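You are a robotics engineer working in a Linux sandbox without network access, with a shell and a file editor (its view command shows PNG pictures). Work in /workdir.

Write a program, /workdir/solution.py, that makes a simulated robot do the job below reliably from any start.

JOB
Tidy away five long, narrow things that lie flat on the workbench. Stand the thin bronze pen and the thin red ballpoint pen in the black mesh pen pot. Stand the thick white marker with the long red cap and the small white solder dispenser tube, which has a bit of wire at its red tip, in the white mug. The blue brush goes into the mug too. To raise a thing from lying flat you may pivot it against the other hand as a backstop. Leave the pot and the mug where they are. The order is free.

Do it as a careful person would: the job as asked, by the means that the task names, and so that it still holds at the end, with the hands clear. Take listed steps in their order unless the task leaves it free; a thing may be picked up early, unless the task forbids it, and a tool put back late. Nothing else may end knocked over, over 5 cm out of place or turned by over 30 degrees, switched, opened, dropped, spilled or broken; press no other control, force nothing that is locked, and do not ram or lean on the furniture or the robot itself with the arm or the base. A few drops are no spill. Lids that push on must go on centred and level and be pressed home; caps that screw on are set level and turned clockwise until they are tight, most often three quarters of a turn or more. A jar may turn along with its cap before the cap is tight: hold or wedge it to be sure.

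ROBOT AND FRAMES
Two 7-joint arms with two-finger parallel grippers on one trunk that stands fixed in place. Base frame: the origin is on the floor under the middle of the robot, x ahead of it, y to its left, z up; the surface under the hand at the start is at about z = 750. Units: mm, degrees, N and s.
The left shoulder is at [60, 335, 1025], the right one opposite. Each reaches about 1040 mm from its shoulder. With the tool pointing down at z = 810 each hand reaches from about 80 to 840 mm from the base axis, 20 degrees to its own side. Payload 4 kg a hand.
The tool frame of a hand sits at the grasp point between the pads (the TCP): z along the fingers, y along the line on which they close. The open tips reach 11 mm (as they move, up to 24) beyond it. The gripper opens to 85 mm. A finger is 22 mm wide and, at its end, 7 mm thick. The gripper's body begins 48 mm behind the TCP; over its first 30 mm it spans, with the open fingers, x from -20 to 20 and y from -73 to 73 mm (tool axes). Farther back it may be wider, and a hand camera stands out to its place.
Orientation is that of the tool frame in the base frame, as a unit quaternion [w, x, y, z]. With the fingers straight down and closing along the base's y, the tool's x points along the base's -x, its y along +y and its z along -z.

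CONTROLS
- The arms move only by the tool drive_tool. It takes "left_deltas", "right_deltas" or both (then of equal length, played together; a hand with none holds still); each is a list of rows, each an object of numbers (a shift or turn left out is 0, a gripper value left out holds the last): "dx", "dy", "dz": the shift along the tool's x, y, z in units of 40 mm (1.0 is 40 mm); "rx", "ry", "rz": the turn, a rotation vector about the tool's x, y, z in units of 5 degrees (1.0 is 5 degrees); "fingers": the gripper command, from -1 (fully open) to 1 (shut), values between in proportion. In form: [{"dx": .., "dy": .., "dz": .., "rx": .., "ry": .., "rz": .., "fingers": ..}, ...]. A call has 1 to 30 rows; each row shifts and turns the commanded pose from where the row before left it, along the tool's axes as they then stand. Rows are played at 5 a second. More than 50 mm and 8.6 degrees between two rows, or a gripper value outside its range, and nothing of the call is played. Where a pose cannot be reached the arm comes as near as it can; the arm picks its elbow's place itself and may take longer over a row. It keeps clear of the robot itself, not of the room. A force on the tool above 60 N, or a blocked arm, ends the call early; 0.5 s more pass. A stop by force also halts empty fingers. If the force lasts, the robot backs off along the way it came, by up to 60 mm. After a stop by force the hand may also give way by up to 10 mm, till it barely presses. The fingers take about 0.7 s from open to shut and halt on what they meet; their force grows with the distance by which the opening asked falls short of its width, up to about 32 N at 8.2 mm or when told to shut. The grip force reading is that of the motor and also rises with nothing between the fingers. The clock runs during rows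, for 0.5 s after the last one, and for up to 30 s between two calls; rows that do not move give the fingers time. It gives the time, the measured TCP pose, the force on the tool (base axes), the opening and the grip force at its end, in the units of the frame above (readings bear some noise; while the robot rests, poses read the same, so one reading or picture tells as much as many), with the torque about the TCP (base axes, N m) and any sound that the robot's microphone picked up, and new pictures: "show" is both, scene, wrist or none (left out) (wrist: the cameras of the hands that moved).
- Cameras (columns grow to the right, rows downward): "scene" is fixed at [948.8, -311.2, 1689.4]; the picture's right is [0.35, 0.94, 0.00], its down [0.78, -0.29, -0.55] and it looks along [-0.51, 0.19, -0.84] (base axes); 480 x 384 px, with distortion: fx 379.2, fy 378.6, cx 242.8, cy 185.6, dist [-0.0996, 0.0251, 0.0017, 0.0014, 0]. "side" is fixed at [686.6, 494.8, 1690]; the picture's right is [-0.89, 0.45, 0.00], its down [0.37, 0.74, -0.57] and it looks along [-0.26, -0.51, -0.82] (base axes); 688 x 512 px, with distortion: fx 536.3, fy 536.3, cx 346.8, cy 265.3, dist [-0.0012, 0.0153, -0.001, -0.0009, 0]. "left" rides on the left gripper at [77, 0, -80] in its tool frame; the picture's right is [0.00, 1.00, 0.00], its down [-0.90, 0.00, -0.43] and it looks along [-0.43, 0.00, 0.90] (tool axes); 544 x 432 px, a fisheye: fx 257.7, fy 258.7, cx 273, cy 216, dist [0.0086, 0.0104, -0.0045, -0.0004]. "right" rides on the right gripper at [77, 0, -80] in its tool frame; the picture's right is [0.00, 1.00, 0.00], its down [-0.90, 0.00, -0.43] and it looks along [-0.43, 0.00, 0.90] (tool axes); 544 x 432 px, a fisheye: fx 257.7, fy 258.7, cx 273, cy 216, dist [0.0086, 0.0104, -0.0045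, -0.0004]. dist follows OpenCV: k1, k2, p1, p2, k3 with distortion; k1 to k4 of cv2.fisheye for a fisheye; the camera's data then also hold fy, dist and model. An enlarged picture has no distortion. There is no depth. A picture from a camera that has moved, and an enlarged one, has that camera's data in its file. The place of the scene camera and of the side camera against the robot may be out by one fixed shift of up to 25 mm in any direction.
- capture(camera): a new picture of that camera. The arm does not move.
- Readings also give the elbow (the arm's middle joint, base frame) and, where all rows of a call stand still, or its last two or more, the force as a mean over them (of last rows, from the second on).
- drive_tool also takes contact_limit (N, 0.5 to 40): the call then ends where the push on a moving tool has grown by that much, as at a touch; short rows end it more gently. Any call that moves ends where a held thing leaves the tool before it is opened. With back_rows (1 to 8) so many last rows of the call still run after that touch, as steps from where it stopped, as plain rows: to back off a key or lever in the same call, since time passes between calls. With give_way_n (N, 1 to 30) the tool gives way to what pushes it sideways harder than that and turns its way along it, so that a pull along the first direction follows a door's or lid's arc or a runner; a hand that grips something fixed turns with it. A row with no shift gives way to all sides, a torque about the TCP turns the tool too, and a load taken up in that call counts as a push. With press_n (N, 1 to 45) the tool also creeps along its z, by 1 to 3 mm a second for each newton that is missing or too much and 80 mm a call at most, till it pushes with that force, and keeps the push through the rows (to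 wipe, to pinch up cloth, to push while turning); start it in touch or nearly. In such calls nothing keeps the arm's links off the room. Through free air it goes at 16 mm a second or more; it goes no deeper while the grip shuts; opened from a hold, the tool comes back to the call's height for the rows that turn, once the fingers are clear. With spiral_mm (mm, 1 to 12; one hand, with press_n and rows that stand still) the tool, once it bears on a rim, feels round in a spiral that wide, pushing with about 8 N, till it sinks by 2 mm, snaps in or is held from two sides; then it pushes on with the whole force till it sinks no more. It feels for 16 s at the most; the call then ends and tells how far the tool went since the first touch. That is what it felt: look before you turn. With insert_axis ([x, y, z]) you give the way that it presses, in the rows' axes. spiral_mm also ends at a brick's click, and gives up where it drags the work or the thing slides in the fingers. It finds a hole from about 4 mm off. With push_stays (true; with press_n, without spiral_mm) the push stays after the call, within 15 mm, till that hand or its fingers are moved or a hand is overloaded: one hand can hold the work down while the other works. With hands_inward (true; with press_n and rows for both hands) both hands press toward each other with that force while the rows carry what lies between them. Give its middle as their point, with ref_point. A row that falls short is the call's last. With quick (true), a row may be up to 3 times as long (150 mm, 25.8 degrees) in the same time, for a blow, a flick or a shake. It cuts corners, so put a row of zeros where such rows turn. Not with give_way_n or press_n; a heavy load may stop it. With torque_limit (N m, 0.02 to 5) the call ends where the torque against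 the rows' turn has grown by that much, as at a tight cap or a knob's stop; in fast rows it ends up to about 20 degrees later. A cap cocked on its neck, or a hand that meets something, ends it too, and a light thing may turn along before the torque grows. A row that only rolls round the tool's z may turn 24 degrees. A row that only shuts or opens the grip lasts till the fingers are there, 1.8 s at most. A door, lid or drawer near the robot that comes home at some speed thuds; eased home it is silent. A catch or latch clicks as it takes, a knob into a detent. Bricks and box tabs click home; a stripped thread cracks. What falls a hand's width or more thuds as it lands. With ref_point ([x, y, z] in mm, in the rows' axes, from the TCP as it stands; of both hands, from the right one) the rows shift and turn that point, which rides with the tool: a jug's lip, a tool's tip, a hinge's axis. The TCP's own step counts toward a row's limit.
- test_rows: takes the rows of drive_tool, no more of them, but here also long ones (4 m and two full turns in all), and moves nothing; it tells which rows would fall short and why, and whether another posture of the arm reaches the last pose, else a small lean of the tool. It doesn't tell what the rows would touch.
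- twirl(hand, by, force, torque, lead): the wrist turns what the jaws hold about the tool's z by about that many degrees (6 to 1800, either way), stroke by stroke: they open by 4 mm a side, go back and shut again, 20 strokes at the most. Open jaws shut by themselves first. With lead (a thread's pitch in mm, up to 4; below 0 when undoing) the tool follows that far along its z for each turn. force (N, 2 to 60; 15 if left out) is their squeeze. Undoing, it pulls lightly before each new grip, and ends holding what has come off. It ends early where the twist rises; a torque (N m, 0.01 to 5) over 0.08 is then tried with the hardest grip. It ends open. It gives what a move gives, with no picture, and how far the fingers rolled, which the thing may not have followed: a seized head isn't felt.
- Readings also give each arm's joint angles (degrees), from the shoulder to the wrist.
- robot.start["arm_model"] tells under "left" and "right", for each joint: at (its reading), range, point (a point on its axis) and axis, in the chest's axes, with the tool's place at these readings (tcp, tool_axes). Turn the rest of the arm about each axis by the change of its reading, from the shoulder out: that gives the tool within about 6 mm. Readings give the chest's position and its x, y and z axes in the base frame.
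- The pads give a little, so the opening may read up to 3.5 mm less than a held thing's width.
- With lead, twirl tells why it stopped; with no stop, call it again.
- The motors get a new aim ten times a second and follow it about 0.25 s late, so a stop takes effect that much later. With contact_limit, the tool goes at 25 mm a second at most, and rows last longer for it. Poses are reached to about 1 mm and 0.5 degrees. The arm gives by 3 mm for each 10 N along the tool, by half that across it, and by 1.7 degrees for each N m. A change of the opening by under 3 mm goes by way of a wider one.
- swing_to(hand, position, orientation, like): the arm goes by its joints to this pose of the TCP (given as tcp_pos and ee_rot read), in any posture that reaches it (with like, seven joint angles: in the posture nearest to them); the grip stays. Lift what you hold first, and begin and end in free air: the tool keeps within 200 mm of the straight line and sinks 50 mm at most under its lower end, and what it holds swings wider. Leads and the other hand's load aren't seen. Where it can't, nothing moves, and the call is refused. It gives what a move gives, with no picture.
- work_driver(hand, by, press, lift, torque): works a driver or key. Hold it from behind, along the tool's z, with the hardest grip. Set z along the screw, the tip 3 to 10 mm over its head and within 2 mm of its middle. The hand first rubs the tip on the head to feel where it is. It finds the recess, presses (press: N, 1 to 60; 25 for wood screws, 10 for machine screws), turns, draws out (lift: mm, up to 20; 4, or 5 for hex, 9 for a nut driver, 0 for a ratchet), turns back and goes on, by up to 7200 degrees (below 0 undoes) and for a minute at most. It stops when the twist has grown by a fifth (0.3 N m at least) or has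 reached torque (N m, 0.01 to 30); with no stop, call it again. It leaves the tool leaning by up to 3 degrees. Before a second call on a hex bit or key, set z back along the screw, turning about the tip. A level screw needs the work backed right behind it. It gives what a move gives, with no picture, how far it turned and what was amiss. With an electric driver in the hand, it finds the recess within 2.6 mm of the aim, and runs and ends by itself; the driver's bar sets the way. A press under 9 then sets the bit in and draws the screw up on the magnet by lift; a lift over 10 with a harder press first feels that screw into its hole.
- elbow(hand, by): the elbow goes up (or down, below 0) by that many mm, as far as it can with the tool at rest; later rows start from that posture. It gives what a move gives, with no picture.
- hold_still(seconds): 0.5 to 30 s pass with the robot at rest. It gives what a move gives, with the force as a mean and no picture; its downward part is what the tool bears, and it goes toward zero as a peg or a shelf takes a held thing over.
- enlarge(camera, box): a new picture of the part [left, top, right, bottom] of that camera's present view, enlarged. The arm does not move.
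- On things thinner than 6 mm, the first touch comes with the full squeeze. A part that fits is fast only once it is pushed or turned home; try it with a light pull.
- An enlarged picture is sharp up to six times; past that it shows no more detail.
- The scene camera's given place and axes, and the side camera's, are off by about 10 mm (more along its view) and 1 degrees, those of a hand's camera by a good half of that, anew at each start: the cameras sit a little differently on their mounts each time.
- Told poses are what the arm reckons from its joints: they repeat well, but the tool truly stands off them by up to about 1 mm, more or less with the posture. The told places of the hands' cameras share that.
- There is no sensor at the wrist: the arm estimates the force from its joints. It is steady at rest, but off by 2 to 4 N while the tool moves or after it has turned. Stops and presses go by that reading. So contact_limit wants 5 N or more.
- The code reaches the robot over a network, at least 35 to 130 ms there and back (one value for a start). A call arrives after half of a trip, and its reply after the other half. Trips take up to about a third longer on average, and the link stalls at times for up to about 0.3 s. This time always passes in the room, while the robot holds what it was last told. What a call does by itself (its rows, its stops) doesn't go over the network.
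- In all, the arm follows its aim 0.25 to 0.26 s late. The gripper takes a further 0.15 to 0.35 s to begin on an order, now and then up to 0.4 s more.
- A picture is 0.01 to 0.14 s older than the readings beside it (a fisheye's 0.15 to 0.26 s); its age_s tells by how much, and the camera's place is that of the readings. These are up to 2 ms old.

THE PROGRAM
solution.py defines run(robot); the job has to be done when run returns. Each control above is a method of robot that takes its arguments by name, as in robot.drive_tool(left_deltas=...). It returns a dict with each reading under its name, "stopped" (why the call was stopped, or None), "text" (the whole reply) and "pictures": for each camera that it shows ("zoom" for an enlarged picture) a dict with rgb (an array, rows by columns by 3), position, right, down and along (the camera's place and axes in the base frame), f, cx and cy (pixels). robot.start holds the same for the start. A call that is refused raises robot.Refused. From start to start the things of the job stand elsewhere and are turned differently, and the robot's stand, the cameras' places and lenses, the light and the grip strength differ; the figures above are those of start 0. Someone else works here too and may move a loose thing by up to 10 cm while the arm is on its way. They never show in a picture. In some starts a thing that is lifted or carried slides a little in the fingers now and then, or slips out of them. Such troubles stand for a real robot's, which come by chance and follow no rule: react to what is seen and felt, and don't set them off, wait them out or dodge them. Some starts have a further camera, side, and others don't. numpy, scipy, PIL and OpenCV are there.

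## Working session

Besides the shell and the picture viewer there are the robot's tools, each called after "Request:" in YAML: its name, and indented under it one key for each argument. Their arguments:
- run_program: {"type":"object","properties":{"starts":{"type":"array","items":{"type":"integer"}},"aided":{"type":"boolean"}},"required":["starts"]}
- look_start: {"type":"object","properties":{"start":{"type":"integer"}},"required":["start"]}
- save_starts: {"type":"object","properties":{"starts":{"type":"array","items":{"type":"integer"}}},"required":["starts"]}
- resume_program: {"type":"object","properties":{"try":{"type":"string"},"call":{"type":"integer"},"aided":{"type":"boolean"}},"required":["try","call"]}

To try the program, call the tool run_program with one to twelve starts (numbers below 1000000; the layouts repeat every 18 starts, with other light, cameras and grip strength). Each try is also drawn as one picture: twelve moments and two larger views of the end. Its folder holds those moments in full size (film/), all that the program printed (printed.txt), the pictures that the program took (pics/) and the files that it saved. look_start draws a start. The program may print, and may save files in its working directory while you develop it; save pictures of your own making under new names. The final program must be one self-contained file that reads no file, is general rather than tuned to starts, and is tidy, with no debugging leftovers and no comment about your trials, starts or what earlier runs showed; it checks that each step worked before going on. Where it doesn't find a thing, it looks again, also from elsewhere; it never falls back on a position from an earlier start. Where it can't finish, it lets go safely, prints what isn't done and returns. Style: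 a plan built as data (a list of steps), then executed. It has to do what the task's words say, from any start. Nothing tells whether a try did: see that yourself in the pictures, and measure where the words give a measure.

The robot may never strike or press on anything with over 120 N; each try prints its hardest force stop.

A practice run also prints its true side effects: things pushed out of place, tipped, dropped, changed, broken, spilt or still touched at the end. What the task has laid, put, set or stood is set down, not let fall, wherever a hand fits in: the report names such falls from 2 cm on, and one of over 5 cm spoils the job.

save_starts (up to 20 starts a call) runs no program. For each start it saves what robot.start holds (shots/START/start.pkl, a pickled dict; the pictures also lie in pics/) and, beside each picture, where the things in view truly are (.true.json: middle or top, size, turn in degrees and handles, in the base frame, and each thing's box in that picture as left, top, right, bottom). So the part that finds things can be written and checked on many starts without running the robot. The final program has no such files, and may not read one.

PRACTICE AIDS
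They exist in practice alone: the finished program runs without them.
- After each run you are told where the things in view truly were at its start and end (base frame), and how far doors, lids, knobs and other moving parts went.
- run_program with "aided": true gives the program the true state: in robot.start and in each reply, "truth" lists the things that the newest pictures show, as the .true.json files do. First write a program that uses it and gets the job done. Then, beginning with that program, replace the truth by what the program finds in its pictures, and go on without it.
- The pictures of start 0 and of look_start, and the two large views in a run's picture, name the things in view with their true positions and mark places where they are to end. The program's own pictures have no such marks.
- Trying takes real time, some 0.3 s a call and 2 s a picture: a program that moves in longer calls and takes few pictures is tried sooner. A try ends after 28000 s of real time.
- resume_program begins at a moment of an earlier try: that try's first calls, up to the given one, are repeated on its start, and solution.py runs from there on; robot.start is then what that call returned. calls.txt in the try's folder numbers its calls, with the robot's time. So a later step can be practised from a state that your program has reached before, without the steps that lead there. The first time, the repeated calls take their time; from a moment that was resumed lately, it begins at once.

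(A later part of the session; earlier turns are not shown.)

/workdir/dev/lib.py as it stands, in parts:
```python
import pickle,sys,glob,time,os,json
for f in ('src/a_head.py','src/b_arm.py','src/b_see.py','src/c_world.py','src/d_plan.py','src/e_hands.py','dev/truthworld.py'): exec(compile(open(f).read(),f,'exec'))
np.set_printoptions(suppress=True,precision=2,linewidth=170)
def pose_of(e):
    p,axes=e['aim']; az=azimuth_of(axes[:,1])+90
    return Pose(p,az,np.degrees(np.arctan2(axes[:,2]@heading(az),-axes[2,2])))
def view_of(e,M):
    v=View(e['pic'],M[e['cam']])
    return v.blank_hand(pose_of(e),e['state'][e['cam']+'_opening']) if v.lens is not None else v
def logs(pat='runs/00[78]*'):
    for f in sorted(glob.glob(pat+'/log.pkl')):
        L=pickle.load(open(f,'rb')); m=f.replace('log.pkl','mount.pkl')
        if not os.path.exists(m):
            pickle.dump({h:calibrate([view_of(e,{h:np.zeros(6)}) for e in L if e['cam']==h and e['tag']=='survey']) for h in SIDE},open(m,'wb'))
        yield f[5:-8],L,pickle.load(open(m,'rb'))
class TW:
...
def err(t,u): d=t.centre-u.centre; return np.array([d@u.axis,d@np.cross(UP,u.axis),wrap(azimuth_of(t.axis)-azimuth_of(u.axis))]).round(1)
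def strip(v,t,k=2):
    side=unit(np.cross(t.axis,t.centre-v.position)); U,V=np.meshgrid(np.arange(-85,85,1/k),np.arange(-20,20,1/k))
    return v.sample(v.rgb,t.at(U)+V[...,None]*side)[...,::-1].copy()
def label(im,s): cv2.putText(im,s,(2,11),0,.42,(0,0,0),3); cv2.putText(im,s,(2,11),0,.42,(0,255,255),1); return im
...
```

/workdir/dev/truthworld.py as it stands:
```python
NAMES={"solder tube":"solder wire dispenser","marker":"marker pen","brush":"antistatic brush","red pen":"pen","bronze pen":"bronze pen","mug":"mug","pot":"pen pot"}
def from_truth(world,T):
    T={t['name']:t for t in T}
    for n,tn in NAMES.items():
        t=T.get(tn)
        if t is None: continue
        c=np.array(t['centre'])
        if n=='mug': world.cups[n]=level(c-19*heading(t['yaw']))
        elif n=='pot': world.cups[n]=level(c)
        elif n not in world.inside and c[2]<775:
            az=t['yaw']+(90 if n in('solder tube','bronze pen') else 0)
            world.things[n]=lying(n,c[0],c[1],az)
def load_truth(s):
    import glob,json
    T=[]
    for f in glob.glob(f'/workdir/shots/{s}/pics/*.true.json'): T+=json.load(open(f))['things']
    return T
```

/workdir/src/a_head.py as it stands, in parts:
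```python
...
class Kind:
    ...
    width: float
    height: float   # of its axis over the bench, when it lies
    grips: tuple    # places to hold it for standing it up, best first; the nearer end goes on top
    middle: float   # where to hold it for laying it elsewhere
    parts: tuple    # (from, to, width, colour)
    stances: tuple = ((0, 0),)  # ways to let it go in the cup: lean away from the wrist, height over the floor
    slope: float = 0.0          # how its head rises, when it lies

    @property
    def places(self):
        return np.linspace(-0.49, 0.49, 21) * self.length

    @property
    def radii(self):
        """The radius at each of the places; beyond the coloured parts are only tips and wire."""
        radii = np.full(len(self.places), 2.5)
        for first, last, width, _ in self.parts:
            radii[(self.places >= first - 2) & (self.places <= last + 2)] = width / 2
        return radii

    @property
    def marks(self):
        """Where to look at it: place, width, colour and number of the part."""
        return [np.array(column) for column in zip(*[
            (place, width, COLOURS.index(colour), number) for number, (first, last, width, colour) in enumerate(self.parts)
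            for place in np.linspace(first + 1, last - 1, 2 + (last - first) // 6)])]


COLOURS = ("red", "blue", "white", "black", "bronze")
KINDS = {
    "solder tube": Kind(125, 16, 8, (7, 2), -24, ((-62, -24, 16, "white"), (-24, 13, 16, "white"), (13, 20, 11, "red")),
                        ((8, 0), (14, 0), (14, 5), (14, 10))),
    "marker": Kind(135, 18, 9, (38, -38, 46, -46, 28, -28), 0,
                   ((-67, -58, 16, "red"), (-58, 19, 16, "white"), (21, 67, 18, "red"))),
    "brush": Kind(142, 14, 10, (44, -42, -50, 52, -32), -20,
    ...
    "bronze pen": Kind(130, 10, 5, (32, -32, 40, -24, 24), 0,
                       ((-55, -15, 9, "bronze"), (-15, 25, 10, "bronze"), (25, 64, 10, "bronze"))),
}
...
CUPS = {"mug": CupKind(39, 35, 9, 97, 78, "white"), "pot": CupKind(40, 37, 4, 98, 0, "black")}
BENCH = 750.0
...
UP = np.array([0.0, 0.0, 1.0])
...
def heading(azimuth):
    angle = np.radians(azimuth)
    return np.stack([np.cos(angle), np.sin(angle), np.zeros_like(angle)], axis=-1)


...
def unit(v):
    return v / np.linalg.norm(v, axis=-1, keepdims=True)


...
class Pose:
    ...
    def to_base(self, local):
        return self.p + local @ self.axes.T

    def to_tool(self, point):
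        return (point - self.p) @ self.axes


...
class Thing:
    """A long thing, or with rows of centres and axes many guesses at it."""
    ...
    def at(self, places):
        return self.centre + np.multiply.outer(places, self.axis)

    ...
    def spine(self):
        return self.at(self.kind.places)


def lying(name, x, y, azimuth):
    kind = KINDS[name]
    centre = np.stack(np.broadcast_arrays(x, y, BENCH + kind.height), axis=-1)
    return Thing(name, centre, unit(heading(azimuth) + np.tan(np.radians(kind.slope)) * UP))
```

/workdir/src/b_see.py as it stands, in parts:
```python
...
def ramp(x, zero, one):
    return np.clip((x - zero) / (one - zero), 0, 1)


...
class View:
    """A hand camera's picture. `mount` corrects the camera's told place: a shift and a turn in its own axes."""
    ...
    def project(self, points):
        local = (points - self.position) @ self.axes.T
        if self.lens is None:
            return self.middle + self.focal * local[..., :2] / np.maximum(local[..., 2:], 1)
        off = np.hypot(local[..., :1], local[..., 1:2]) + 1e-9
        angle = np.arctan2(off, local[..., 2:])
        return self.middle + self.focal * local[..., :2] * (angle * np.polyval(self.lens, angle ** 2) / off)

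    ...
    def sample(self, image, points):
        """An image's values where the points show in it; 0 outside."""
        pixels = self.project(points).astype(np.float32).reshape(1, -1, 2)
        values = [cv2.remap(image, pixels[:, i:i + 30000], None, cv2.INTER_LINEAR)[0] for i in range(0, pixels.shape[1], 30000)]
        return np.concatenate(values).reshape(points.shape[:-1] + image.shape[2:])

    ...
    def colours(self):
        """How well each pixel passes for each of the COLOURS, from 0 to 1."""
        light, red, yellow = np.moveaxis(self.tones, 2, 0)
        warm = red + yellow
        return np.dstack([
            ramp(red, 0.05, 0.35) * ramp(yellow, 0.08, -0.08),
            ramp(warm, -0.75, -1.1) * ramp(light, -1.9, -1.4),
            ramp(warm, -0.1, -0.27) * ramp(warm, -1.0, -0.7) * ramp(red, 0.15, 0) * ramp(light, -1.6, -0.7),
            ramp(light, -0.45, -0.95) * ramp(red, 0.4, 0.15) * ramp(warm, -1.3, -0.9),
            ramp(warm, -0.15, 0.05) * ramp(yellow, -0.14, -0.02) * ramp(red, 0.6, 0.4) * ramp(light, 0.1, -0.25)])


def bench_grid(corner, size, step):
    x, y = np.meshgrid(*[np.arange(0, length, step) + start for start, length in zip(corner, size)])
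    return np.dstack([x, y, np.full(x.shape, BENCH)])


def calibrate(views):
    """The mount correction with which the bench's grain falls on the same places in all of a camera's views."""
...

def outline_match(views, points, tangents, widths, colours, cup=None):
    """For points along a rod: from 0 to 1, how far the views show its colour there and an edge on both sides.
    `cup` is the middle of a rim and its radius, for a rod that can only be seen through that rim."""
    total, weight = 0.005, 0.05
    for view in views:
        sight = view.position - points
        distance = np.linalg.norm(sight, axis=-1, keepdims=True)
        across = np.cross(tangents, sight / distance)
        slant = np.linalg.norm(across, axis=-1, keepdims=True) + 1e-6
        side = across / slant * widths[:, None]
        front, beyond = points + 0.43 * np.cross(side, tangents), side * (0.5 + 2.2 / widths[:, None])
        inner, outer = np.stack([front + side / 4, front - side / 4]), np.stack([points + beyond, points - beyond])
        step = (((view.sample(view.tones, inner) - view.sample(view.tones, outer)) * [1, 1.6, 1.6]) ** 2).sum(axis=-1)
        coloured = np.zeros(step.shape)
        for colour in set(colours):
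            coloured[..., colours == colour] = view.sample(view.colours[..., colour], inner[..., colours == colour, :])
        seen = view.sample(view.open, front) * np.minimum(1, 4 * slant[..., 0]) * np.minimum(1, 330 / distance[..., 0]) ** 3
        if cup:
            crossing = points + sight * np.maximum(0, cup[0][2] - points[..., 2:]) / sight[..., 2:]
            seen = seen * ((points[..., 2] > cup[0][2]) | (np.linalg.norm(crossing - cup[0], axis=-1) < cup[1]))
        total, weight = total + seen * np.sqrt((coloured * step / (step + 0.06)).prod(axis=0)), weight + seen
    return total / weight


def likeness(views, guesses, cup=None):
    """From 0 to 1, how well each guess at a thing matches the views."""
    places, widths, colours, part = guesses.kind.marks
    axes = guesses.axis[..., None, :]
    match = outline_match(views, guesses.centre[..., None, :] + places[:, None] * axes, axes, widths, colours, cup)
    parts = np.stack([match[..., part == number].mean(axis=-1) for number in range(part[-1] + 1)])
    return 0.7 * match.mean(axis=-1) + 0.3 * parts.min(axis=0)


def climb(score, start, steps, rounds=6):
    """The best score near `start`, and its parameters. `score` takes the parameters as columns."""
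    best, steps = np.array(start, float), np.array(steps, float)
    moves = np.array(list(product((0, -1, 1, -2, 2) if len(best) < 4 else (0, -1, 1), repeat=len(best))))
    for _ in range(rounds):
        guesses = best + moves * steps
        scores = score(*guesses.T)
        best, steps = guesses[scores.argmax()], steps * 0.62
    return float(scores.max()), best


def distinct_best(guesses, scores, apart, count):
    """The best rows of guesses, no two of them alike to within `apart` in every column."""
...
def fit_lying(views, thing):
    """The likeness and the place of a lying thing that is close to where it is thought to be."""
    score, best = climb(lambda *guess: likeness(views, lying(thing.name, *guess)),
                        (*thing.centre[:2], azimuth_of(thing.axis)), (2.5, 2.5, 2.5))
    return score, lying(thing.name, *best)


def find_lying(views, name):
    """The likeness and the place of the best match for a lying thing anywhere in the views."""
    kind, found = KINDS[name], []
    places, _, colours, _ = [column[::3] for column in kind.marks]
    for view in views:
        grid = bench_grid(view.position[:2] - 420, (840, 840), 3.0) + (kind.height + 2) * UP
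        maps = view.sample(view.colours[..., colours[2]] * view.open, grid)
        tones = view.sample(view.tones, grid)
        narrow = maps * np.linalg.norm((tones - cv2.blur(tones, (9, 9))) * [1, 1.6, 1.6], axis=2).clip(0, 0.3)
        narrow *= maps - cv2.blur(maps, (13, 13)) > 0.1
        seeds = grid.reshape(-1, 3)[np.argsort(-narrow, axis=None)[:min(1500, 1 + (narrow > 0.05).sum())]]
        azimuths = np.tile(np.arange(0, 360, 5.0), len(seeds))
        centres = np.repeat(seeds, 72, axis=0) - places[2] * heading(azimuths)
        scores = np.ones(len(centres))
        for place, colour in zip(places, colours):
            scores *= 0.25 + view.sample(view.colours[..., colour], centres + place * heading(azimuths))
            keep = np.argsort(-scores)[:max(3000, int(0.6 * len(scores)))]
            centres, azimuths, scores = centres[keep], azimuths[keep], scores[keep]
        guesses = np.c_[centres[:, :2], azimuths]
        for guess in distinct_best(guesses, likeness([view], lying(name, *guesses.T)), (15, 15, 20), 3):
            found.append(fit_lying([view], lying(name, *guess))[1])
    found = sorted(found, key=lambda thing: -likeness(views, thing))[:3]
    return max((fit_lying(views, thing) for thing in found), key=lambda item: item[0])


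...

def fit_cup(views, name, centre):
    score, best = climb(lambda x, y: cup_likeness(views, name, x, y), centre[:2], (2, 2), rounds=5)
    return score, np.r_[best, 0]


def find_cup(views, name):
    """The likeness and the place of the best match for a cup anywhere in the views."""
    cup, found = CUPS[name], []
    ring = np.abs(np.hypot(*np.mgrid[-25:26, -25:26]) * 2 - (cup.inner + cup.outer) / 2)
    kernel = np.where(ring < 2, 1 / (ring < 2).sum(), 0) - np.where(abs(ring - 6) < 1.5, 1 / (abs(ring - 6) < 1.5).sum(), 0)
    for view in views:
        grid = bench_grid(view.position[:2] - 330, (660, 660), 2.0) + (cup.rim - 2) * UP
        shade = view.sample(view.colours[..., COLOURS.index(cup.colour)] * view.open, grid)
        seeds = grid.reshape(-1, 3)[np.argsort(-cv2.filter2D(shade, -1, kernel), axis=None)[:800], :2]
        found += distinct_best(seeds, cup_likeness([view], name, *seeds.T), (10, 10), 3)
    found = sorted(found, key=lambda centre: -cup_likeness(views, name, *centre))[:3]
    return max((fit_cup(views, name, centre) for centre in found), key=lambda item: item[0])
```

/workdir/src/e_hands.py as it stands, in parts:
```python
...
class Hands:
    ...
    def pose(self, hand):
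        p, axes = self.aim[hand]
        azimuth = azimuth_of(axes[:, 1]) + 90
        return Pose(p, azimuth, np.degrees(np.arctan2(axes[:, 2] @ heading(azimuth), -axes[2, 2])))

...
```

View /workdir/v/a.png

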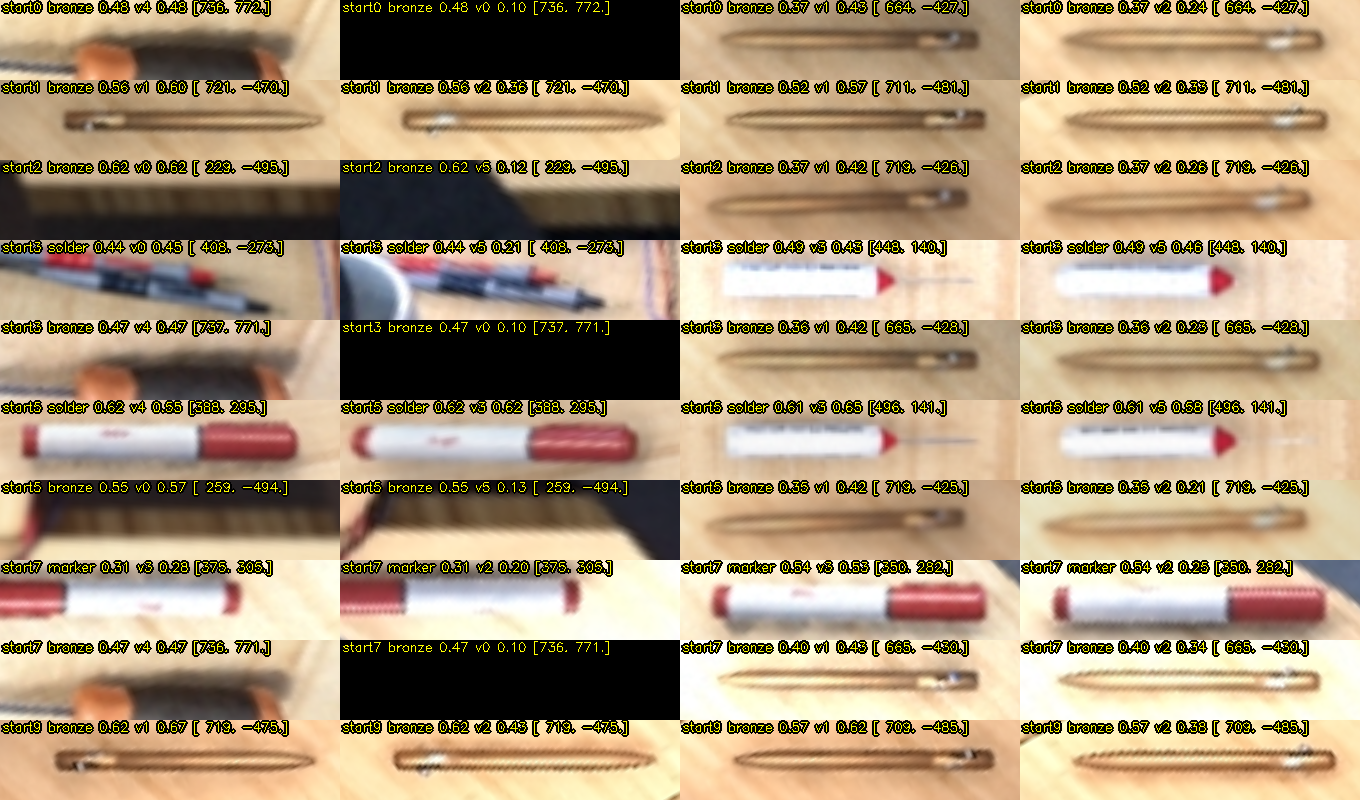

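```bash
cd /workdir && export OMP_NUM_THREADS=1 && python - <<'E'
s=open('src/a_head.py').read()
i=s.index("    @property\n    def marks"); j=s.index("COLOURS = ")
s=s[:i]+'''    @property
    def marks(self):
        """Where to look at it: place, width, colour and number of the part; -1 and -2 are beyond its ends."""
        rows = [(place, width, colour, number) for number, (first, last, width, colour) in enumerate(self.parts)
                for place in np.linspace(first + 1, last - 1, 2 + (last - first) // 6)]
        for step in (7, 13, 19):
            rows += [(self.parts[0][0] - step, self.width, self.parts[0][3], -1),
                     (self.parts[-1][1] + step, self.width, self.parts[-1][3], -2)]
        return [np.array(column) for column in zip(*rows)]


'''+s[j:]
s=s.replace('''((-55, -15, 9, "bronze"), (-15, 25, 10, "bronze"), (25, 64, 10, "bronze"))''','''((-62, -20, 10, "bronze"), (-20, 20, 10, "bronze"), (20, 62, 10, "bronze"))''')
s=s.replace('COLOURS = ("red", "blue", "white", "black", "bronze")\n','')
open('src/a_head.py','w').write(s)
s=open('src/b_see.py').read()
i=s.index('        """How well each pixel passes'); j=s.index("def bench_grid")
s=s[:i]+'''        """How well each pixel passes for each colour, from 0 to 1."""
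        light, red, yellow = np.moveaxis(self.tones, 2, 0)
        warm = red + yellow
        return {
            "red": ramp(red, 0.05, 0.35) * ramp(yellow, 0.08, -0.08),
            "blue": ramp(warm, -0.75, -1.1) * ramp(light, -1.9, -1.4),
            "white": ramp(warm, -0.1, -0.27) * ramp(warm, -1.0, -0.7) * ramp(red, 0.15, 0) * ramp(light, -1.6, -0.7),
            "black": ramp(light, -0.45, -0.95) * ramp(red, 0.4, 0.15) * ramp(warm, -1.3, -0.9),
            "bronze": ramp(warm, -0.15, 0.05) * ramp(yellow, -0.14, -0.02) * ramp(red, 0.6, 0.4) * ramp(light, 0.15, -0.15)}


'''+s[j:]
i=s.index("def outline_match"); j=s.index("def climb")
s=s[:i]+'''def outline_match(views, points, tangents, widths, colours, cup=None):
    """For points along a rod: from 0 to 1, how far the views show its colour there, set off on both sides.
    `cup` is the middle of a rim and its radius, for a rod that can only be seen through that rim."""
    total, weight, widths = 0.005, 0.05, widths[:, None]
    for view in views:
        sight = view.position - points
        distance = np.linalg.norm(sight, axis=-1, keepdims=True)
        side = np.cross(tangents, sight / distance)
        slant = np.linalg.norm(side, axis=-1, keepdims=True) + 1e-6
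        side = side / slant
        front = points + 0.4 * widths * np.cross(side, tangents)
        within, beyond = 0.3 * widths * side, (widths / 2 + 1.4 + 1.5 * distance / view.focal[0]) * side
        inner, outer = np.stack([front + within, front - within]), np.stack([points + beyond, points - beyond])
        steps = (view.sample(view.tones, inner) - view.sample(view.tones, outer)) * [1, 1.6, 1.6]
        ridge = np.maximum(0, steps.prod(axis=0).sum(axis=-1))
        coloured = np.zeros(ridge.shape)
        for colour in set(colours):
            coloured[..., colours == colour] = np.sqrt(view.sample(view.colours[colour], inner[..., colours == colour, :]).prod(axis=0))
        seen = view.sample(view.open, front) * np.minimum(1, 4 * slant[..., 0]) * np.minimum(1, 330 / distance[..., 0]) ** 3
        if cup:
            crossing = points + sight * np.maximum(0, cup[0][2] - points[..., 2:]) / sight[..., 2:]
            seen = seen * ((points[..., 2] > cup[0][2]) | (np.linalg.norm(crossing - cup[0], axis=-1) < cup[1]))
        total, weight = total + seen * coloured * ridge / (ridge + 0.05), weight + seen
    return total / weight


def likeness(views, guesses, cup=None):
    """From 0 to 1, how well each guess at a thing matches the views."""
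    places, widths, colours, part = guesses.kind.marks
    axes = guesses.axis[..., None, :]
    match = outline_match(views, guesses.centre[..., None, :] + places[:, None] * axes, axes, widths, colours, cup)
    parts = np.stack([match[..., part == number].mean(axis=-1) for number in range(-2, part.max() + 1)])
    return (0.7 * match[..., part >= 0].mean(axis=-1) + 0.3 * parts[2:].min(axis=0)) * (1 - 0.6 * parts[:2]).prod(axis=0)


'''+s[j:]
i=s.index("def find_lying"); j=s.index("def fit_cup")
s=s[:i]+'''def within_reach(points):
    return (points[..., 0] > 200) & (np.hypot(points[..., 0], np.abs(points[..., 1]) - 200) < 860) & (np.abs(points[..., 1]) < 650)


def find_lying(views, name):
    """The likeness and the place of the best match for a lying thing anywhere in the views."""
    kind, found = KINDS[name], []
    first, last, _, key = [part for part in kind.parts if part[3] not in ("white", "black")][-1]
    places, _, colours, part = kind.marks
    for view in views:
        grid = bench_grid(view.position[:2] - 420, (840, 840), 3.0) + (kind.height + 2) * UP
        shade, tones = view.sample(view.colours[key] * view.open, grid), view.sample(view.tones, grid)
        narrow = shade * np.linalg.norm(tones - cv2.blur(tones, (9, 9)), axis=2).clip(0, 0.3) * within_reach(grid)
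        narrow *= shade - cv2.blur(shade, (13, 13)) > 0.1
        seeds = grid.reshape(-1, 3)[np.argsort(-narrow, axis=None)[:min(1500, 1 + (narrow > 0.04).sum())]]
        azimuths = np.tile(np.arange(0, 360, 5.0), len(seeds))
        centres, scores = np.repeat(seeds, 72, axis=0) - (first + last) / 2 * heading(azimuths), 1
        for place, colour in zip(places[part >= 0][::2], colours[::2]):
            scores = scores * (0.25 + view.sample(view.colours[colour], centres + place * heading(azimuths)))
            keep = np.argsort(-scores)[:max(3000, int(0.7 * len(scores)))]
            centres, azimuths, scores = centres[keep], azimuths[keep], scores[keep]
        guesses = np.c_[centres[:, :2], azimuths]
        for guess in distinct_best(guesses, likeness([view], lying(name, *guesses.T)), (15, 15, 20), 3):
            found.append(fit_lying([view], lying(name, *guess))[1])
    found = sorted(found, key=lambda thing: -likeness(views, thing))[:3]
    return max((fit_lying(views, thing) for thing in found), key=lambda item: item[0])


def cup_likeness(views, name, x, y):
    """From 0 to 1, how well the views show the cup's rim, and its body under the rim."""
    cup, around = CUPS[name], heading(np.arange(0, 360, 12.0))
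    foot, width = np.stack(np.broadcast_arrays(x, y, BENCH), axis=-1)[..., None, :], cup.outer - cup.inner
    rim = foot + (cup.rim - width / 2) * UP + (cup.inner + width / 2) * around
    match = outline_match(views, rim, np.cross(UP, around), np.full(30, width), np.full(30, cup.colour)).mean(axis=-1)
    body = foot + (cup.inner * around + 65 * UP if cup.handle else 24 * around + cup.floor * UP)[::3]
    filled = sum(view.sample(view.colours[cup.colour] * view.open, body).mean(axis=-1) for view in views)
    return match * ramp(filled / (0.05 + sum(view.sample(view.open, body).mean(axis=-1) for view in views)), 0.1, 0.6)


'''+s[j:]
s=s.replace('''        shade = view.sample(view.colours[..., COLOURS.index(cup.colour)] * view.open, grid)
        seeds = grid.reshape(-1, 3)[np.argsort(-cv2.filter2D(shade, -1, kernel), axis=None)[:800], :2]''','''        ringed = cv2.filter2D(view.sample(view.colours[cup.colour] * view.open, grid), -1, kernel) * within_reach(grid)
        seeds = grid.reshape(-1, 3)[np.argsort(-ringed, axis=None)[:800], :2]''')
open('src/b_see.py','w').write(s)
E
cat > t5.py <<'E'
exec(open('dev/lib.py').read())
ims=[]
def hide(V,pts,r):
    out=[]
    for v in V:
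        u=View(v.picture,np.zeros(6)); u.__dict__.update(v.__dict__); u.open=v.open.copy()
        for p in pts:
            cv2.circle(u.open,tuple(v.project(p).astype(int)),int(r*v.focal[0]/np.linalg.norm(p-v.position)*1.1)+1,0,-1)
        out.append(u)
    return out
for r,L,M in list(logs(sys.argv[1] if len(sys.argv)>1 else 'runs/00[78]*')):
    S=[e for e in L if e['tag']=='survey']; V=[view_of(e,M) for e in S]; w=TW(sum((e['truth'] for e in S),[]))
    print(r[4:],end=' ')
    for n in KINDS:
        s,th=find_lying(V,n); e=err(th,w.things[n]); s2,t2=find_lying(hide(V,w.things[n].spine,12),n)
        print(f'{n[:4]} {s:.2f}/{s2:.2f}',*e.round().astype(int),end=' | ')
        if s2>.6*s: v=min(V,key=lambda v:-likeness([v],t2)); ims.append(label(strip(v,t2),f'{r[4:]} {n[:6]} {s2:.2f} {t2.centre[:2].round()}'))
    for n in CUPS:
        s,c=find_cup(V,n); s2,c2=find_cup(hide(V,[w.cups[n]+845*UP],50),n); print(f'{n} {s:.2f}/{s2:.2f}',*(c-w.cups[n])[:2].round().astype(int),end=' | ')
    print()
if ims: grid(ims,4)
E
timeout 570 python t5.py
```

```text
start0 sold 0.67/0.56 1 0 -1 | mark 0.56/0.26 2 2 -1 | brus 0.73/0.59 0 0 0 | red  0.51/0.32 0 0 -1 | bron 0.57/0.32 4 2 0 | mug 0.55/0.18 -2 -1 | pot 0.34/0.24 2 1 | 
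start1 sold 0.73/0.54 -2 0 0 | mark 0.59/0.29 0 0 1 | brus 0.77/0.38 2 0 0 | red  0.62/0.28 2 2 0 | bron 0.70/0.36 5 1 0 | mug 0.75/0.09 -1 -2 | pot 0.39/0.17 -1 -1 | 
start2 sold 0.73/0.72 -1 -1 0 | mark 0.74/0.29 -4 2 0 | brus 0.75/0.61 0 -1 0 | red  0.71/0.29 2 2 0 | bron 0.56/0.32 3 0 0 | mug 0.60/0.10 -1 -2 | pot 0.37/0.23 -1 -2 | 
start3 sold 0.55/0.53 0 0 0 | mark 0.60/0.21 1 1 1 | brus 0.69/0.59 -2 -1 0 | red  0.72/0.31 1 2 0 | bron 0.60/0.36 5 0 180 | mug 0.60/0.15 -1 1 | pot 0.30/0.26 0 -1 | 
start5 sold 0.66/0.66 -120 208 101 | mark 0.66/0.24 -1 1 0 | brus 0.66/0.42 0 2 0 | red  0.51/0.27 2 2 1 | bron 0.54/0.28 4 1 0 | mug 0.60/0.09 0 0 | pot 0.25/0.20 0 2 | 
start7 sold 0.58/0.52 -1 -1 0 | mark 0.58/0.22 1 2 0 | brus 0.56/0.56 -1072 -384 54 | red  0.69/0.25 2 1 1 | bron 0.63/0.23 4 0 0 | mug 0.60/0.12 -2 -1 | pot 0.33/0.23 -1 0 | 
start9 sold 0.73/0.71 -1 0 0 | mark 0.67/0.28 0 2 0 | brus 0.63/0.38 0 0 0 | red  0.62/0.26 2 0 -1 | bron 0.74/0.27 3 0 -180 | mug 0.74/0.12 -2 -2 | pot 0.46/0.15 -2 -1 | 
```

View /workdir/v/a.png

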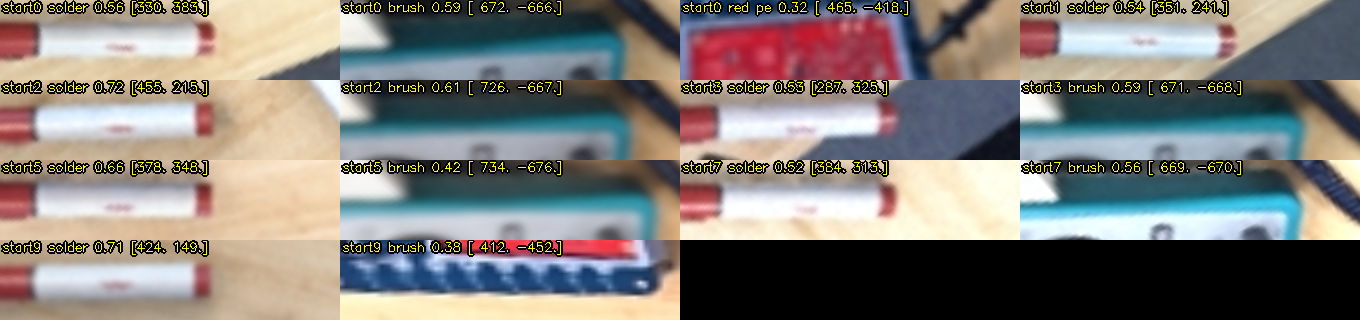

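```bash
cd /workdir && export OMP_NUM_THREADS=1 && python - <<'E'
s=open('src/b_see.py').read()
s=s.replace('"blue": ramp(warm, -0.75, -1.1) * ramp(light, -1.9, -1.4),','"blue": ramp(red, -0.25, -0.45) * ramp(yellow, -0.38, -0.55) * ramp(light, -2.0, -1.5),')
s=s.replace("total, weight, widths = 0.005, 0.05, widths[:, None]","total, weight, widths = 0.02, 0.2, widths[:, None]")
s=s.replace('''def find_lying(views, name):
    """The likeness and the place of the best match for a lying thing anywhere in the views."""''','''def find_lying(views, name, others):
    """The likeness and the place of the best match for a lying thing anywhere in the views, but for where `others` are."""''')
s=s.replace('''        narrow *= shade - cv2.blur(shade, (13, 13)) > 0.1
''','''        narrow *= shade - cv2.blur(shade, (13, 13)) > 0.1
        for other in others:
            ends = (other.spine[[0, -1], :2] - grid[0, 0, :2]) / 3
            cv2.line(narrow, *map(tuple, np.int32(ends.round())), 0, round(other.kind.width / 3) + 1)
''')
s=s.replace('''    rim = foot + (cup.rim - width / 2) * UP + (cup.inner + width / 2) * around
    match = outline_match(views, rim, np.cross(UP, around), np.full(30, width), np.full(30, cup.colour)).mean(axis=-1)''','''    rim = foot + (cup.rim - 2.5) * UP + (cup.inner + cup.outer) / 2 * around
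    match = outline_match(views, rim, np.cross(UP, around), np.full(30, 4.0), np.full(30, cup.colour)).mean(axis=-1)''')
s=s.replace('''    foot, width = np.stack(np.broadcast_arrays(x, y, BENCH), axis=-1)[..., None, :], cup.outer - cup.inner
''','''    foot = np.stack(np.broadcast_arrays(x, y, BENCH), axis=-1)[..., None, :]
''')
s+='''def find_handle(views, name, centre):
    """The azimuth of a cup's handle."""
    cup, azimuths = CUPS[name], np.arange(0, 360, 5.0)
    outward = heading(azimuths)[:, None]
    bend = np.radians(np.linspace(-20, 100, 7))[:, None]
    points = centre + (cup.outer + 10 + 23 * np.cos(bend)) * outward + (BENCH + 55 + 25 * np.sin(bend)) * UP
    tangents = np.cos(bend) * UP - np.sin(bend) * outward
    return azimuths[outline_match(views, points, tangents, np.full(7, 10.0), np.full(7, cup.colour)).mean(axis=1).argmax()]


def fit_standing(views, name, cup, centre, top):
    """The likeness and the place of a thing that stands in a cup, its head up if `top` is 1."""
    kind, shape = KINDS[name], CUPS[cup]
    room = shape.inner + 1 - kind.radii[[0, 12] if top > 0 else [-1, 8]]
    floor, rim = centre + (BENCH + shape.floor + 1) * UP, centre + (BENCH + shape.rim) * UP

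    def standing(*guess):
        foot, passage = np.stack([*guess[:2], 0 * guess[0]], axis=-1), np.stack([*guess[2:], 0 * guess[0]], axis=-1)
        rising = unit(rim + passage - floor - foot)
        return Thing(name, floor + foot + rising * kind.length / 2, top * rising)

    def score(*guess):
        fits = (np.hypot(*guess[:2]) < room[0] + 1) & (np.hypot(*guess[2:]) < room[1] + 1)
        return likeness(views, standing(*guess), (rim, shape.inner)) * fits

    feet, passages = [[(x, y) for x, y in product(np.arange(-32, 33, step), repeat=2) if np.hypot(x, y) < radius]
                      for step, radius in zip((6.4, 4.0), room + 1)]
    guesses = np.array([foot + passage for foot, passage in product(feet, passages)])
    value, best = max((climb(score, guess, (4, 4, 2.5, 2.5)) for guess in distinct_best(guesses, score(*guesses.T), 9, 3)),
                      key=lambda item: item[0])
    return value, standing(*best)


def fit_held(views, pose, thing, grip):
    """The likeness and the place in the tool frame of a held thing, which may have slid, and turned about `grip`."""
    across = np.cross([0, 1, 0], thing.axis)

    def slipped(along, turn, aside):
        axis = np.multiply.outer(np.cos(np.radians(turn)), thing.axis) + np.multiply.outer(np.sin(np.radians(turn)), across)
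        return Thing(thing.name, thing.at(grip) + axis * np.expand_dims(along - grip, -1) + np.multiply.outer(aside, across), axis)

    def score(along, turn, aside):
        guesses = slipped(along, turn, aside)
        unlikely = (along / 25) ** 2 + (turn / 20) ** 2 + (aside / 5) ** 2
        return likeness(views, Thing(thing.name, pose.to_base(guesses.centre), guesses.axis @ pose.axes.T)) - 0.05 * np.log1p(unlikely)

    guesses = np.array(list(product(range(-30, 31, 3), range(-45, 46, 3), (0.0,))))
    value, best = climb(score, guesses[score(*guesses.T).argmax()], (2, 2, 1.5))
    return value, slipped(*best), best


'''
open('src/b_see.py','w').write(s)
E
sed -i 's/s,th=find_lying(V,n);/O=[t for k,t in w.things.items() if k!=n and k=="marker"]; s,th=find_lying(V,n,O);/; s/w.things\[n\].spine,12),n)/w.things[n].spine,12),n,O)/' t5.py
sed -i 's/^    print()$/    print("handle",wrap(find_handle(V,"mug",w.cups["mug"])-[t for e in S for t in e["truth"] if t["name"]=="mug"][0]["yaw"]))/' t5.py
cat > t6.py <<'E'
exec(open('dev/lib.py').read())
def draw(v,t,im,col):
    side=unit(np.cross(t.axis,t.centre-v.position))
    for sg in (1,-1): cv2.polylines(im,[(v.project(t.spine+sg*side*t.kind.radii[:,None])*16).astype(np.int32)],False,col,1,cv2.LINE_AA,4)
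ims=[]
for r,L,M in logs('runs/008*'):
    tops={}
    for k,e in enumerate(L):
        if e['tag']=='over':
            n=e['name']; v=view_of(e,M); v.open[:]=1; c,a,top=e['hold']; th=Thing(n,c,a); tops[n]=top; P=pose_of(e)
            grip=-(c-np.array([-4,0,18]))@a
            s,t,b=fit_held([v],P,th,grip); T={t['name']:t for t in e['truth']}.get(NAMES[n]); w=TW(e['truth'])
            cup='pot' if 'pen' in n else 'mug'; sc,cc=fit_cup([view_of(e,M)],cup,w.cups[cup])
            print(r[4:],'held',n[:6],round(s,2),b.round(1),'centre err',(t.centre-P.to_tool(np.array(T['centre']))).round(),'cup',round(sc,2),(cc-w.cups[cup])[:2].round(1))
        if e['tag']=='cup' and (k+1==len(L) or L[k+1]['tag']!='cup'):
            E=[x for x in L[k-2:k+1] if x['tag']=='cup']; V=[view_of(x,M) for x in E]; cup=e['inside'][e['name']]; w=TW(e['truth']); sc,cc=fit_cup(V,cup,w.cups[cup])
            I=[v.rgb[...,::-1].copy() for v in V]; print('     cup',len(V),round(sc,2),(cc-w.cups[cup])[:2].round(1),end=' ')
            for n,c in e['inside'].items():
                if c!=cup: continue
                t0=time.time(); s,t=fit_standing(V,n,cup,cc,tops[n]); T={t['name']:t for t in e['truth']}.get(NAMES[n])
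                print('|',n[:6],round(s,2),T and (t.centre-T['centre']).round(),f'{time.time()-t0:.1f}s',end=' ')
                for v,im in zip(V,I): draw(v,t,im,(0,255,0))
            print()
            if e['name'] in('brush','bronze pen') and len(I)==3: ims+=[cv2.resize(im[60:484,60:484],(270,270),interpolation=cv2.INTER_AREA) for im in I]
grid(ims,6,'v/b.png')
E
(timeout 570 python t5.py > o1.txt 2>&1 &) ; timeout 570 python t6.py; sleep 100; cat o1.txt
```

```text
start1 held solder 0.42 [ 1.8 -1.2  0. ] centre err [-2.  0. -2.] cup 0.58 [-1.5 -2.8]
     cup 2 0.63 [ 0.3 -2.8] | solder 0.48 [-5. -4.  2.] 3.9s 
start1 held marker 0.45 [0.8 1.  0.7] centre err [-0.  0. -1.] cup 0.66 [-1.7 -3.2]
     cup 2 0.54 [ 0.3 -1.7] | solder 0.49 [-4. -3.  2.] 1.4s | marker 0.34 [ 2. -2.  1.] 1.9s 
start1 held brush 0.48 [-9.9 -6.   1. ] centre err [5. 0. 9.] cup 0.6 [-0.8 -3.5]
     cup 2 0.47 [-1.1 -1.7] | solder 0.44 [27.  4.  3.] 1.5s | marker 0.32 [ 2. -2.  1.] 1.6s | brush 0.32 [-7.  4. 11.] 2.6s 
start1 held red pe 0.47 [  8.6 -16.8   0.6] centre err [-7. -0. 14.] cup 0.47 [ 0.  -1.8]
     cup 3 0.42 [ 2. -2.] | red pe 0.57 [ 0. -4.  2.] 3.8s 
start1 held bronze 0.72 [19.  -9.3  0.1] centre err [ 4.  0. 20.] cup 0.42 [-1.2  1.1]
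     cup 3 0.47 [-0.9  0.7] | red pe 0.5 [-2. -1.  1.] 3.4s | bronze 0.54 [-2.  1.  1.] 4.8s 
start2 held solder 0.45 [ 2.  -4.5  0.6] centre err [-3.  0. -0.] cup 0.58 [-1.2 -4.2]
     cup 3 0.66 [-0.6 -3.7] | solder 0.39 [ 2. -4.  1.] 1.7s 
start2 held brush 0.27 [ 6.  -9.9 -1.8] centre err [-3. -1.  9.] cup 0.68 [-1.7 -4.6]
     cup 3 0.58 [-0.5 -4. ] | solder 0.39 [-4. -4.  2.] 1.5s | brush 0.54 [ 2.  1. -0.] 5.0s 
start2 held red pe 0.64 [ -6.3 -11.   -0.4] centre err [-2.  1. 10.] cup 0.35 [0.  3.8]
     cup 1 0.41 [-0.3  1.7] | red pe 0.67 [-1.  1.  1.] 0.9s 
start2 held bronze 0.65 [ 15.1 -12.   -2.3] centre err [-2. -0. 18.] cup 0.4 [ 3.8 -0.2]
     cup 1 0.57 [3.1 0.8] | red pe 0.72 [2. 1. 1.] 1.0s | bronze 0.68 [7. 1. 1.] 1.4s 
start3 held marker 0.39 [ 6.2 -0.4 -2.4] centre err [-2. -1. -7.] cup 0.33 [-0.3  0. ]
     cup 3 0.55 [0.3 0.2] | marker 0.28 [ 4. -2.  0.] 2.2s 
start3 held brush 0.64 [-20.5 -13.5  -2.8] centre err [ 0.  0. 17.] cup 0.57 [3.2 0.8]
     cup 3 0.56 [2.5 1.7] | marker 0.27 [-1.  3.  1.] 1.4s | brush 0.13 [-2.  0.  1.] 3.2s 
start3 held red pe 0.5 [ 27.  -14.3  -2.3] centre err [-0. -0. 29.] cup 0.54 [ 1.4 -0.3]
     cup 3 0.43 [1.8 0.7] | red pe 0.64 [ 1.  0. -1.] 3.5s 
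start3 held bronze 0.64 [ 14.  -25.5   0.4] centre err [-11.  -0.  19.] cup 0.44 [ 0.9 -0.5]
     cup 3 0.42 [ 2.  -0.2] | red pe 0.65 [ 2. -1. -0.] 2.6s | bronze 0.58 [1. 0. 1.] 2.6s 
start5 held solder 0.48 [ -1.8 -11.3  -0.1] centre err [ 1. -0.  2.] cup 0.53 [-0.1  0. ]
     cup 3 0.73 [0.5 0.1] | solder 0.36 [ 1. -2.  2.] 1.8s 
start5 held marker 0.45 [-0.7  0.8 -0.4] centre err [ 1.  1. -0.] cup 0.66 [ 1.4 -1.2]
     cup 2 0.65 [1.8 0.5] | solder 0.47 [29. -1.  3.] 2.3s | marker 0.32 [4. 1. 0.] 1.1s 
start5 held brush 0.43 [ 2.6 -6.9 -2.5] centre err [-2.  0. -1.] cup 0.47 [2.5 2.8]
     cup 3 0.61 [0.8 2. ] | solder 0.53 [27. -0.  3.] 1.2s | marker 0.31 [-0.  3.  1.] 1.9s | brush 0.14 [-1. -1.  1.] 4.2s 
start5 held red pe 0.44 [ 2.8 16.4 -1. ] centre err [ 5.  1. -9.] cup 0.6 [0.  2.2]
     cup 3 0.49 [0.8 2.8] | red pe 0.83 [-1.  3.  1.] 4.1s 
start5 held bronze 0.65 [ 17.8 -22.7  -1. ] centre err [-9. -1. 23.] cup 0.41 [ 1.7 -1.2]
     cup 3 0.47 [ 2.2 -1.3] | red pe 0.81 [ 0. -1.  1.] 3.1s | bronze 0.56 [ 3. -2.  1.] 3.6s 
start7 held marker 0.41 [-1.  -0.2 -3.8] centre err [-4. -1.  2.] cup 0.63 [-4.  -3.5]
     cup 3 0.63 [-2.3 -2.5] | marker 0.25 [-2. -2.  0.] 2.0s 
start7 held red pe 0.45 [ 1.7 -1.9 -1. ] centre err [-2. -1.  2.] cup 0.37 [-1.6 -1.1]
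     cup 3 0.48 [-0.6 -2.3] | red pe 0.69 [-2.  1. -0.] 5.0s 
start7 held bronze 0.28 [14.2 20.8  1.2] centre err [20. -1. -1.] cup 0.45 [ 1.8 -1.2]
     cup 3 0.43 [ 2.5 -1.2] | red pe 0.72 [ 1.  1. -0.] 3.4s | bronze 0.65 [ 3. -1.  1.] 3.5s 
start9 held solder 0.41 [-1.2 -1.1  0.4] centre err [0. 0. 1.] cup 0.61 [-3.2 -1.2]
     cup 2 0.75 [-2.2 -1.3] | solder 0.42 [-0. -3.  2.] 1.2s 
start9 held marker 0.54 [-1.  -3.8  0.8] centre err [-2.  1.  2.] cup 0.72 [-3.1 -2. ]
start9 held brush 0.58 [ 36.7 -12.3  -3.4] centre err [13. -0. 37.] cup 0.5 [-2.5 -2.2]
     cup 2 0.58 [-2.2 -1.2] | solder 0.46 [32. -2.  3.] 2.4s | marker 0.29 [-0. -6.  1.] 2.0s | brush 0.34 [-4. -5.  5.] 8.6s 
start9 held red pe 0.74 [ 3.  -4.2  0.4] centre err [-4. -0.  0.] cup 0.51 [-0.2  0.8]
start9 held bronze 0.62 [ 34.4 -16.8  -1.9] centre err [ 3. -1. 37.] cup 0.53 [1.7 0.1]
```

View /workdir/v/b.png

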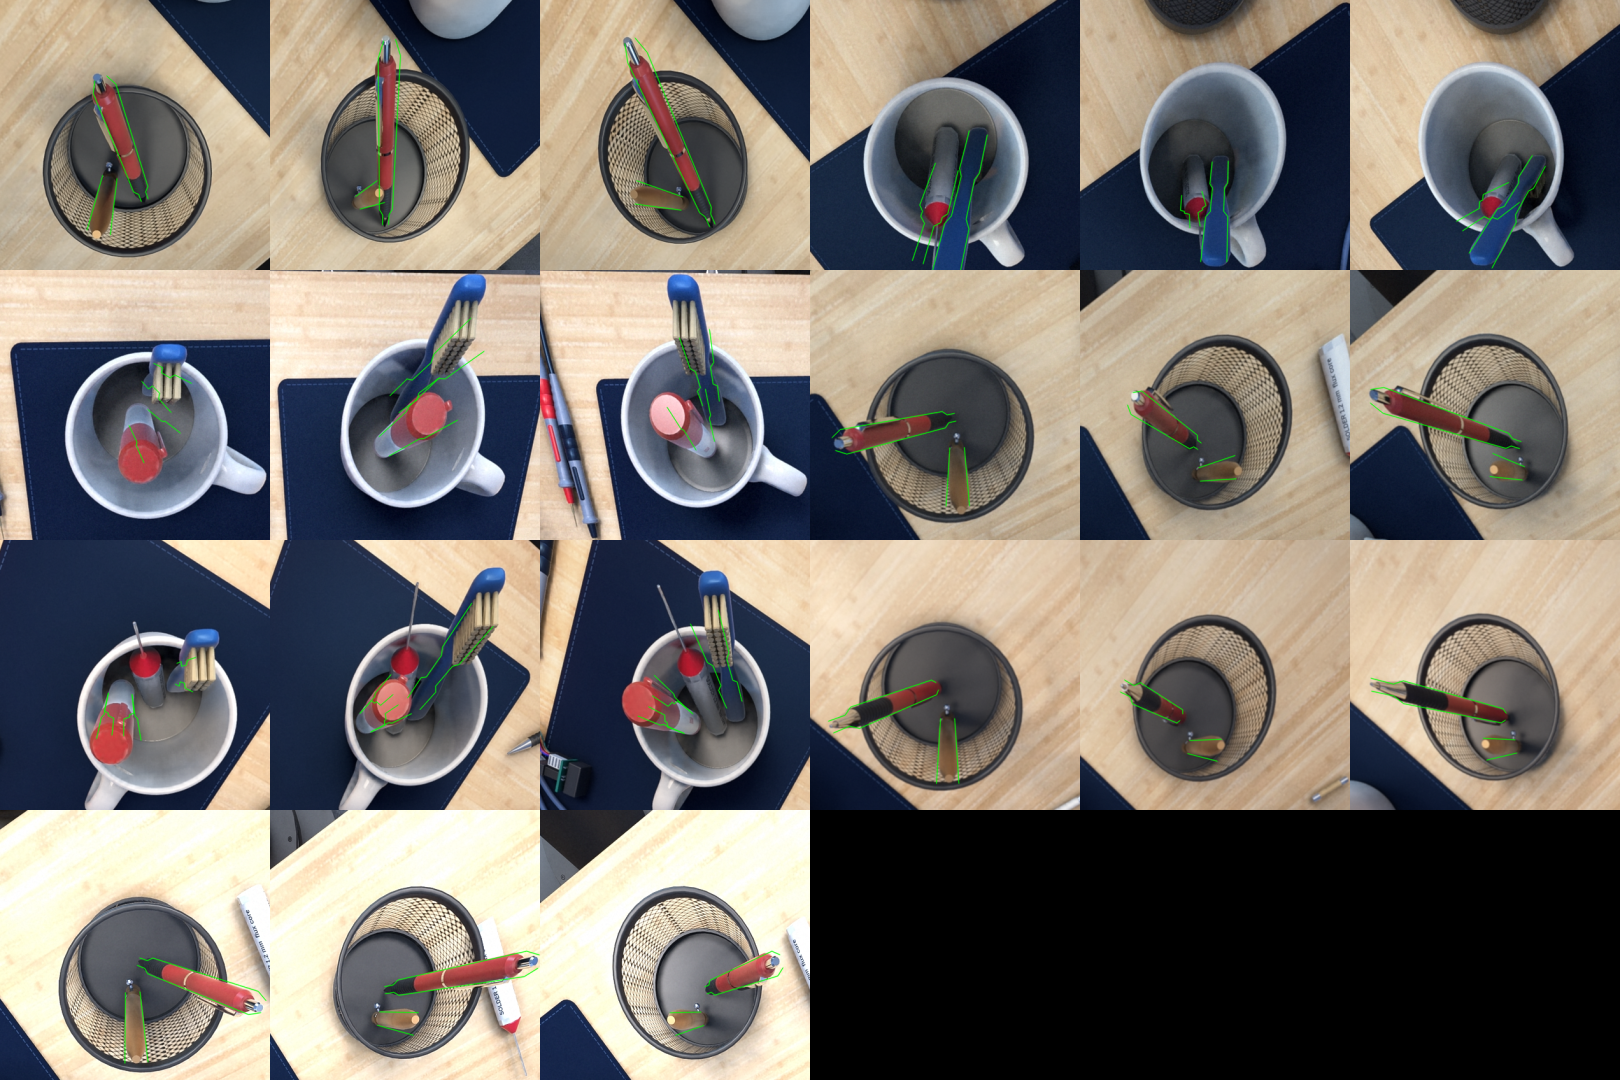

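```bash
cd /workdir && export OMP_NUM_THREADS=1 && cat o1.txt; cat > t7.py <<'E'
exec(open('dev/lib.py').read())
for r,L,M in logs('runs/008_start[2357]'):
    for h in ('left',):
        E=[e for e in L if e['cam']==h and e['tag']=='survey']; X=[e for e in L if e['cam']==h and e['tag'] in('hover','after','trouble','laid')][:5]
        z={h:np.zeros(6)}; m=calibrate([view_of(e,z) for e in E+X]); print(r,h,M[h],m)
        for mm in (M[h],m):
            out=[]
            for e in L:
                if e['cam']==h and e['tag'] in('over',):
                    w=TW(e['truth']); cup='pot' if 'pen' in e['name'] else 'mug'; sc,cc=fit_cup([view_of(e,{h:mm})],cup,w.cups[cup]); out.append((cc-w.cups[cup])@heading(pose_of(e).azimuth))
            e=E[0]; print('   ',np.round(out,1),'cam in tool',pose_of(e).to_tool(View(e['pic'],mm).position))
E
timeout 570 python t7.py
```

```text
start0 sold 0.63/0.29 0 0 -1 | mark 0.50/0.25 2 2 -1 | brus 0.69/0.34 0 0 0 | red  0.48/0.29 0 0 0 | bron 0.51/0.29 5 2 0 | mug 0.52/0.15 -2 -1 | pot 0.30/0.24 2 1 | handle 3.0
start1 sold 0.69/0.49 -2 0 0 | mark 0.54/0.27 0 0 1 | brus 0.74/0.33 3 0 0 | red  0.59/0.26 2 2 -1 | bron 0.61/0.26 5 1 -180 | mug 0.71/0.09 -1 -2 | pot 0.35/0.16 -1 -1 | handle -5.0
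start2 sold 0.69/0.29 -1 -1 0 | mark 0.68/0.27 -4 2 0 | brus 0.71/0.31 1 -1 0 | red  0.67/0.27 2 2 0 | bron 0.50/0.29 3 0 0 | mug 0.57/0.10 -1 -2 | pot 0.35/0.21 0 -1 | handle 0.0
start3 sold 0.51/0.28 0 0 0 | mark 0.51/0.21 1 2 1 | brus 0.66/0.29 -2 -1 0 | red  0.67/0.28 1 2 0 | bron 0.53/0.27 5 0 180 | mug 0.55/0.13 -1 1 | pot 0.27/0.27 458 -321 | handle 3.0
start5 sold 0.57/0.24 -2 2 -1 | mark 0.59/0.23 -1 1 0 | brus 0.63/0.24 1 1 0 | red  0.48/0.25 2 2 1 | bron 0.48/0.26 4 1 0 | mug 0.58/0.09 0 0 | pot 0.23/0.20 0 2 | handle 1.0
start7 sold 0.54/0.37 -1 -1 0 | mark 0.50/0.21 1 2 0 | brus 0.53/0.31 -5 1 0 | red  0.62/0.23 2 1 1 | bron 0.57/0.22 4 0 0 | mug 0.58/0.12 -2 -1 | pot 0.26/0.21 -1 0 | handle -1.0
start9 sold 0.69/0.27 -1 0 0 | mark 0.63/0.27 0 2 0 | brus 0.60/0.36 0 0 0 | red  0.59/0.25 2 0 -1 | bron 0.63/0.25 3 0 -180 | mug 0.71/0.12 -1 -2 | pot 0.42/0.14 -2 -1 | handle 5.0
008_start2 left [ 0.49  3.91  9.17 -0.33  0.08  0.11] [ 0.31  4.37  9.06 -0.39  0.04  0.12]
    [-4.2 -4.8] cam in tool [ 70.88  -0.14 -74.92]
    [-4.4 -4.8] cam in tool [ 70.52  -0.32 -75.22]src/a_head.py:115: RuntimeWarning: invalid value encountered in divide
  return v / np.linalg.norm(v, axis=-1, keepdims=True)
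Traceback (most recent call last):
  File "/workdir/t7.py", line 5, in <module>
    z={h:np.zeros(6)}; m=calibrate([view_of(e,z) for e in E+X]); print(r,h,M[h],m)
                         ~~~~~~~~~^^^^^^^^^^^^^^^^^^^^^^^^^^^^^
  File "src/b_see.py", line 114, in calibrate
    mount = least_squares(misfit, mount, loss="cauchy", f_scale=scale, x_scale=[8, 8, 8, 1, 1, 1], max_nfev=25, ftol=1e-5).x
            ~~~~~~~~~~~~~^^^^^^^^^^^^^^^^^^^^^^^^^^^^^^^^^^^^^^^^^^^^^^^^^^^^^^^^^^^^^^^^^^^^^^^^^^^^^^^^^^^^^^^^^^^^^^^^^
ValueError: Residuals are not finite in the initial point.
```

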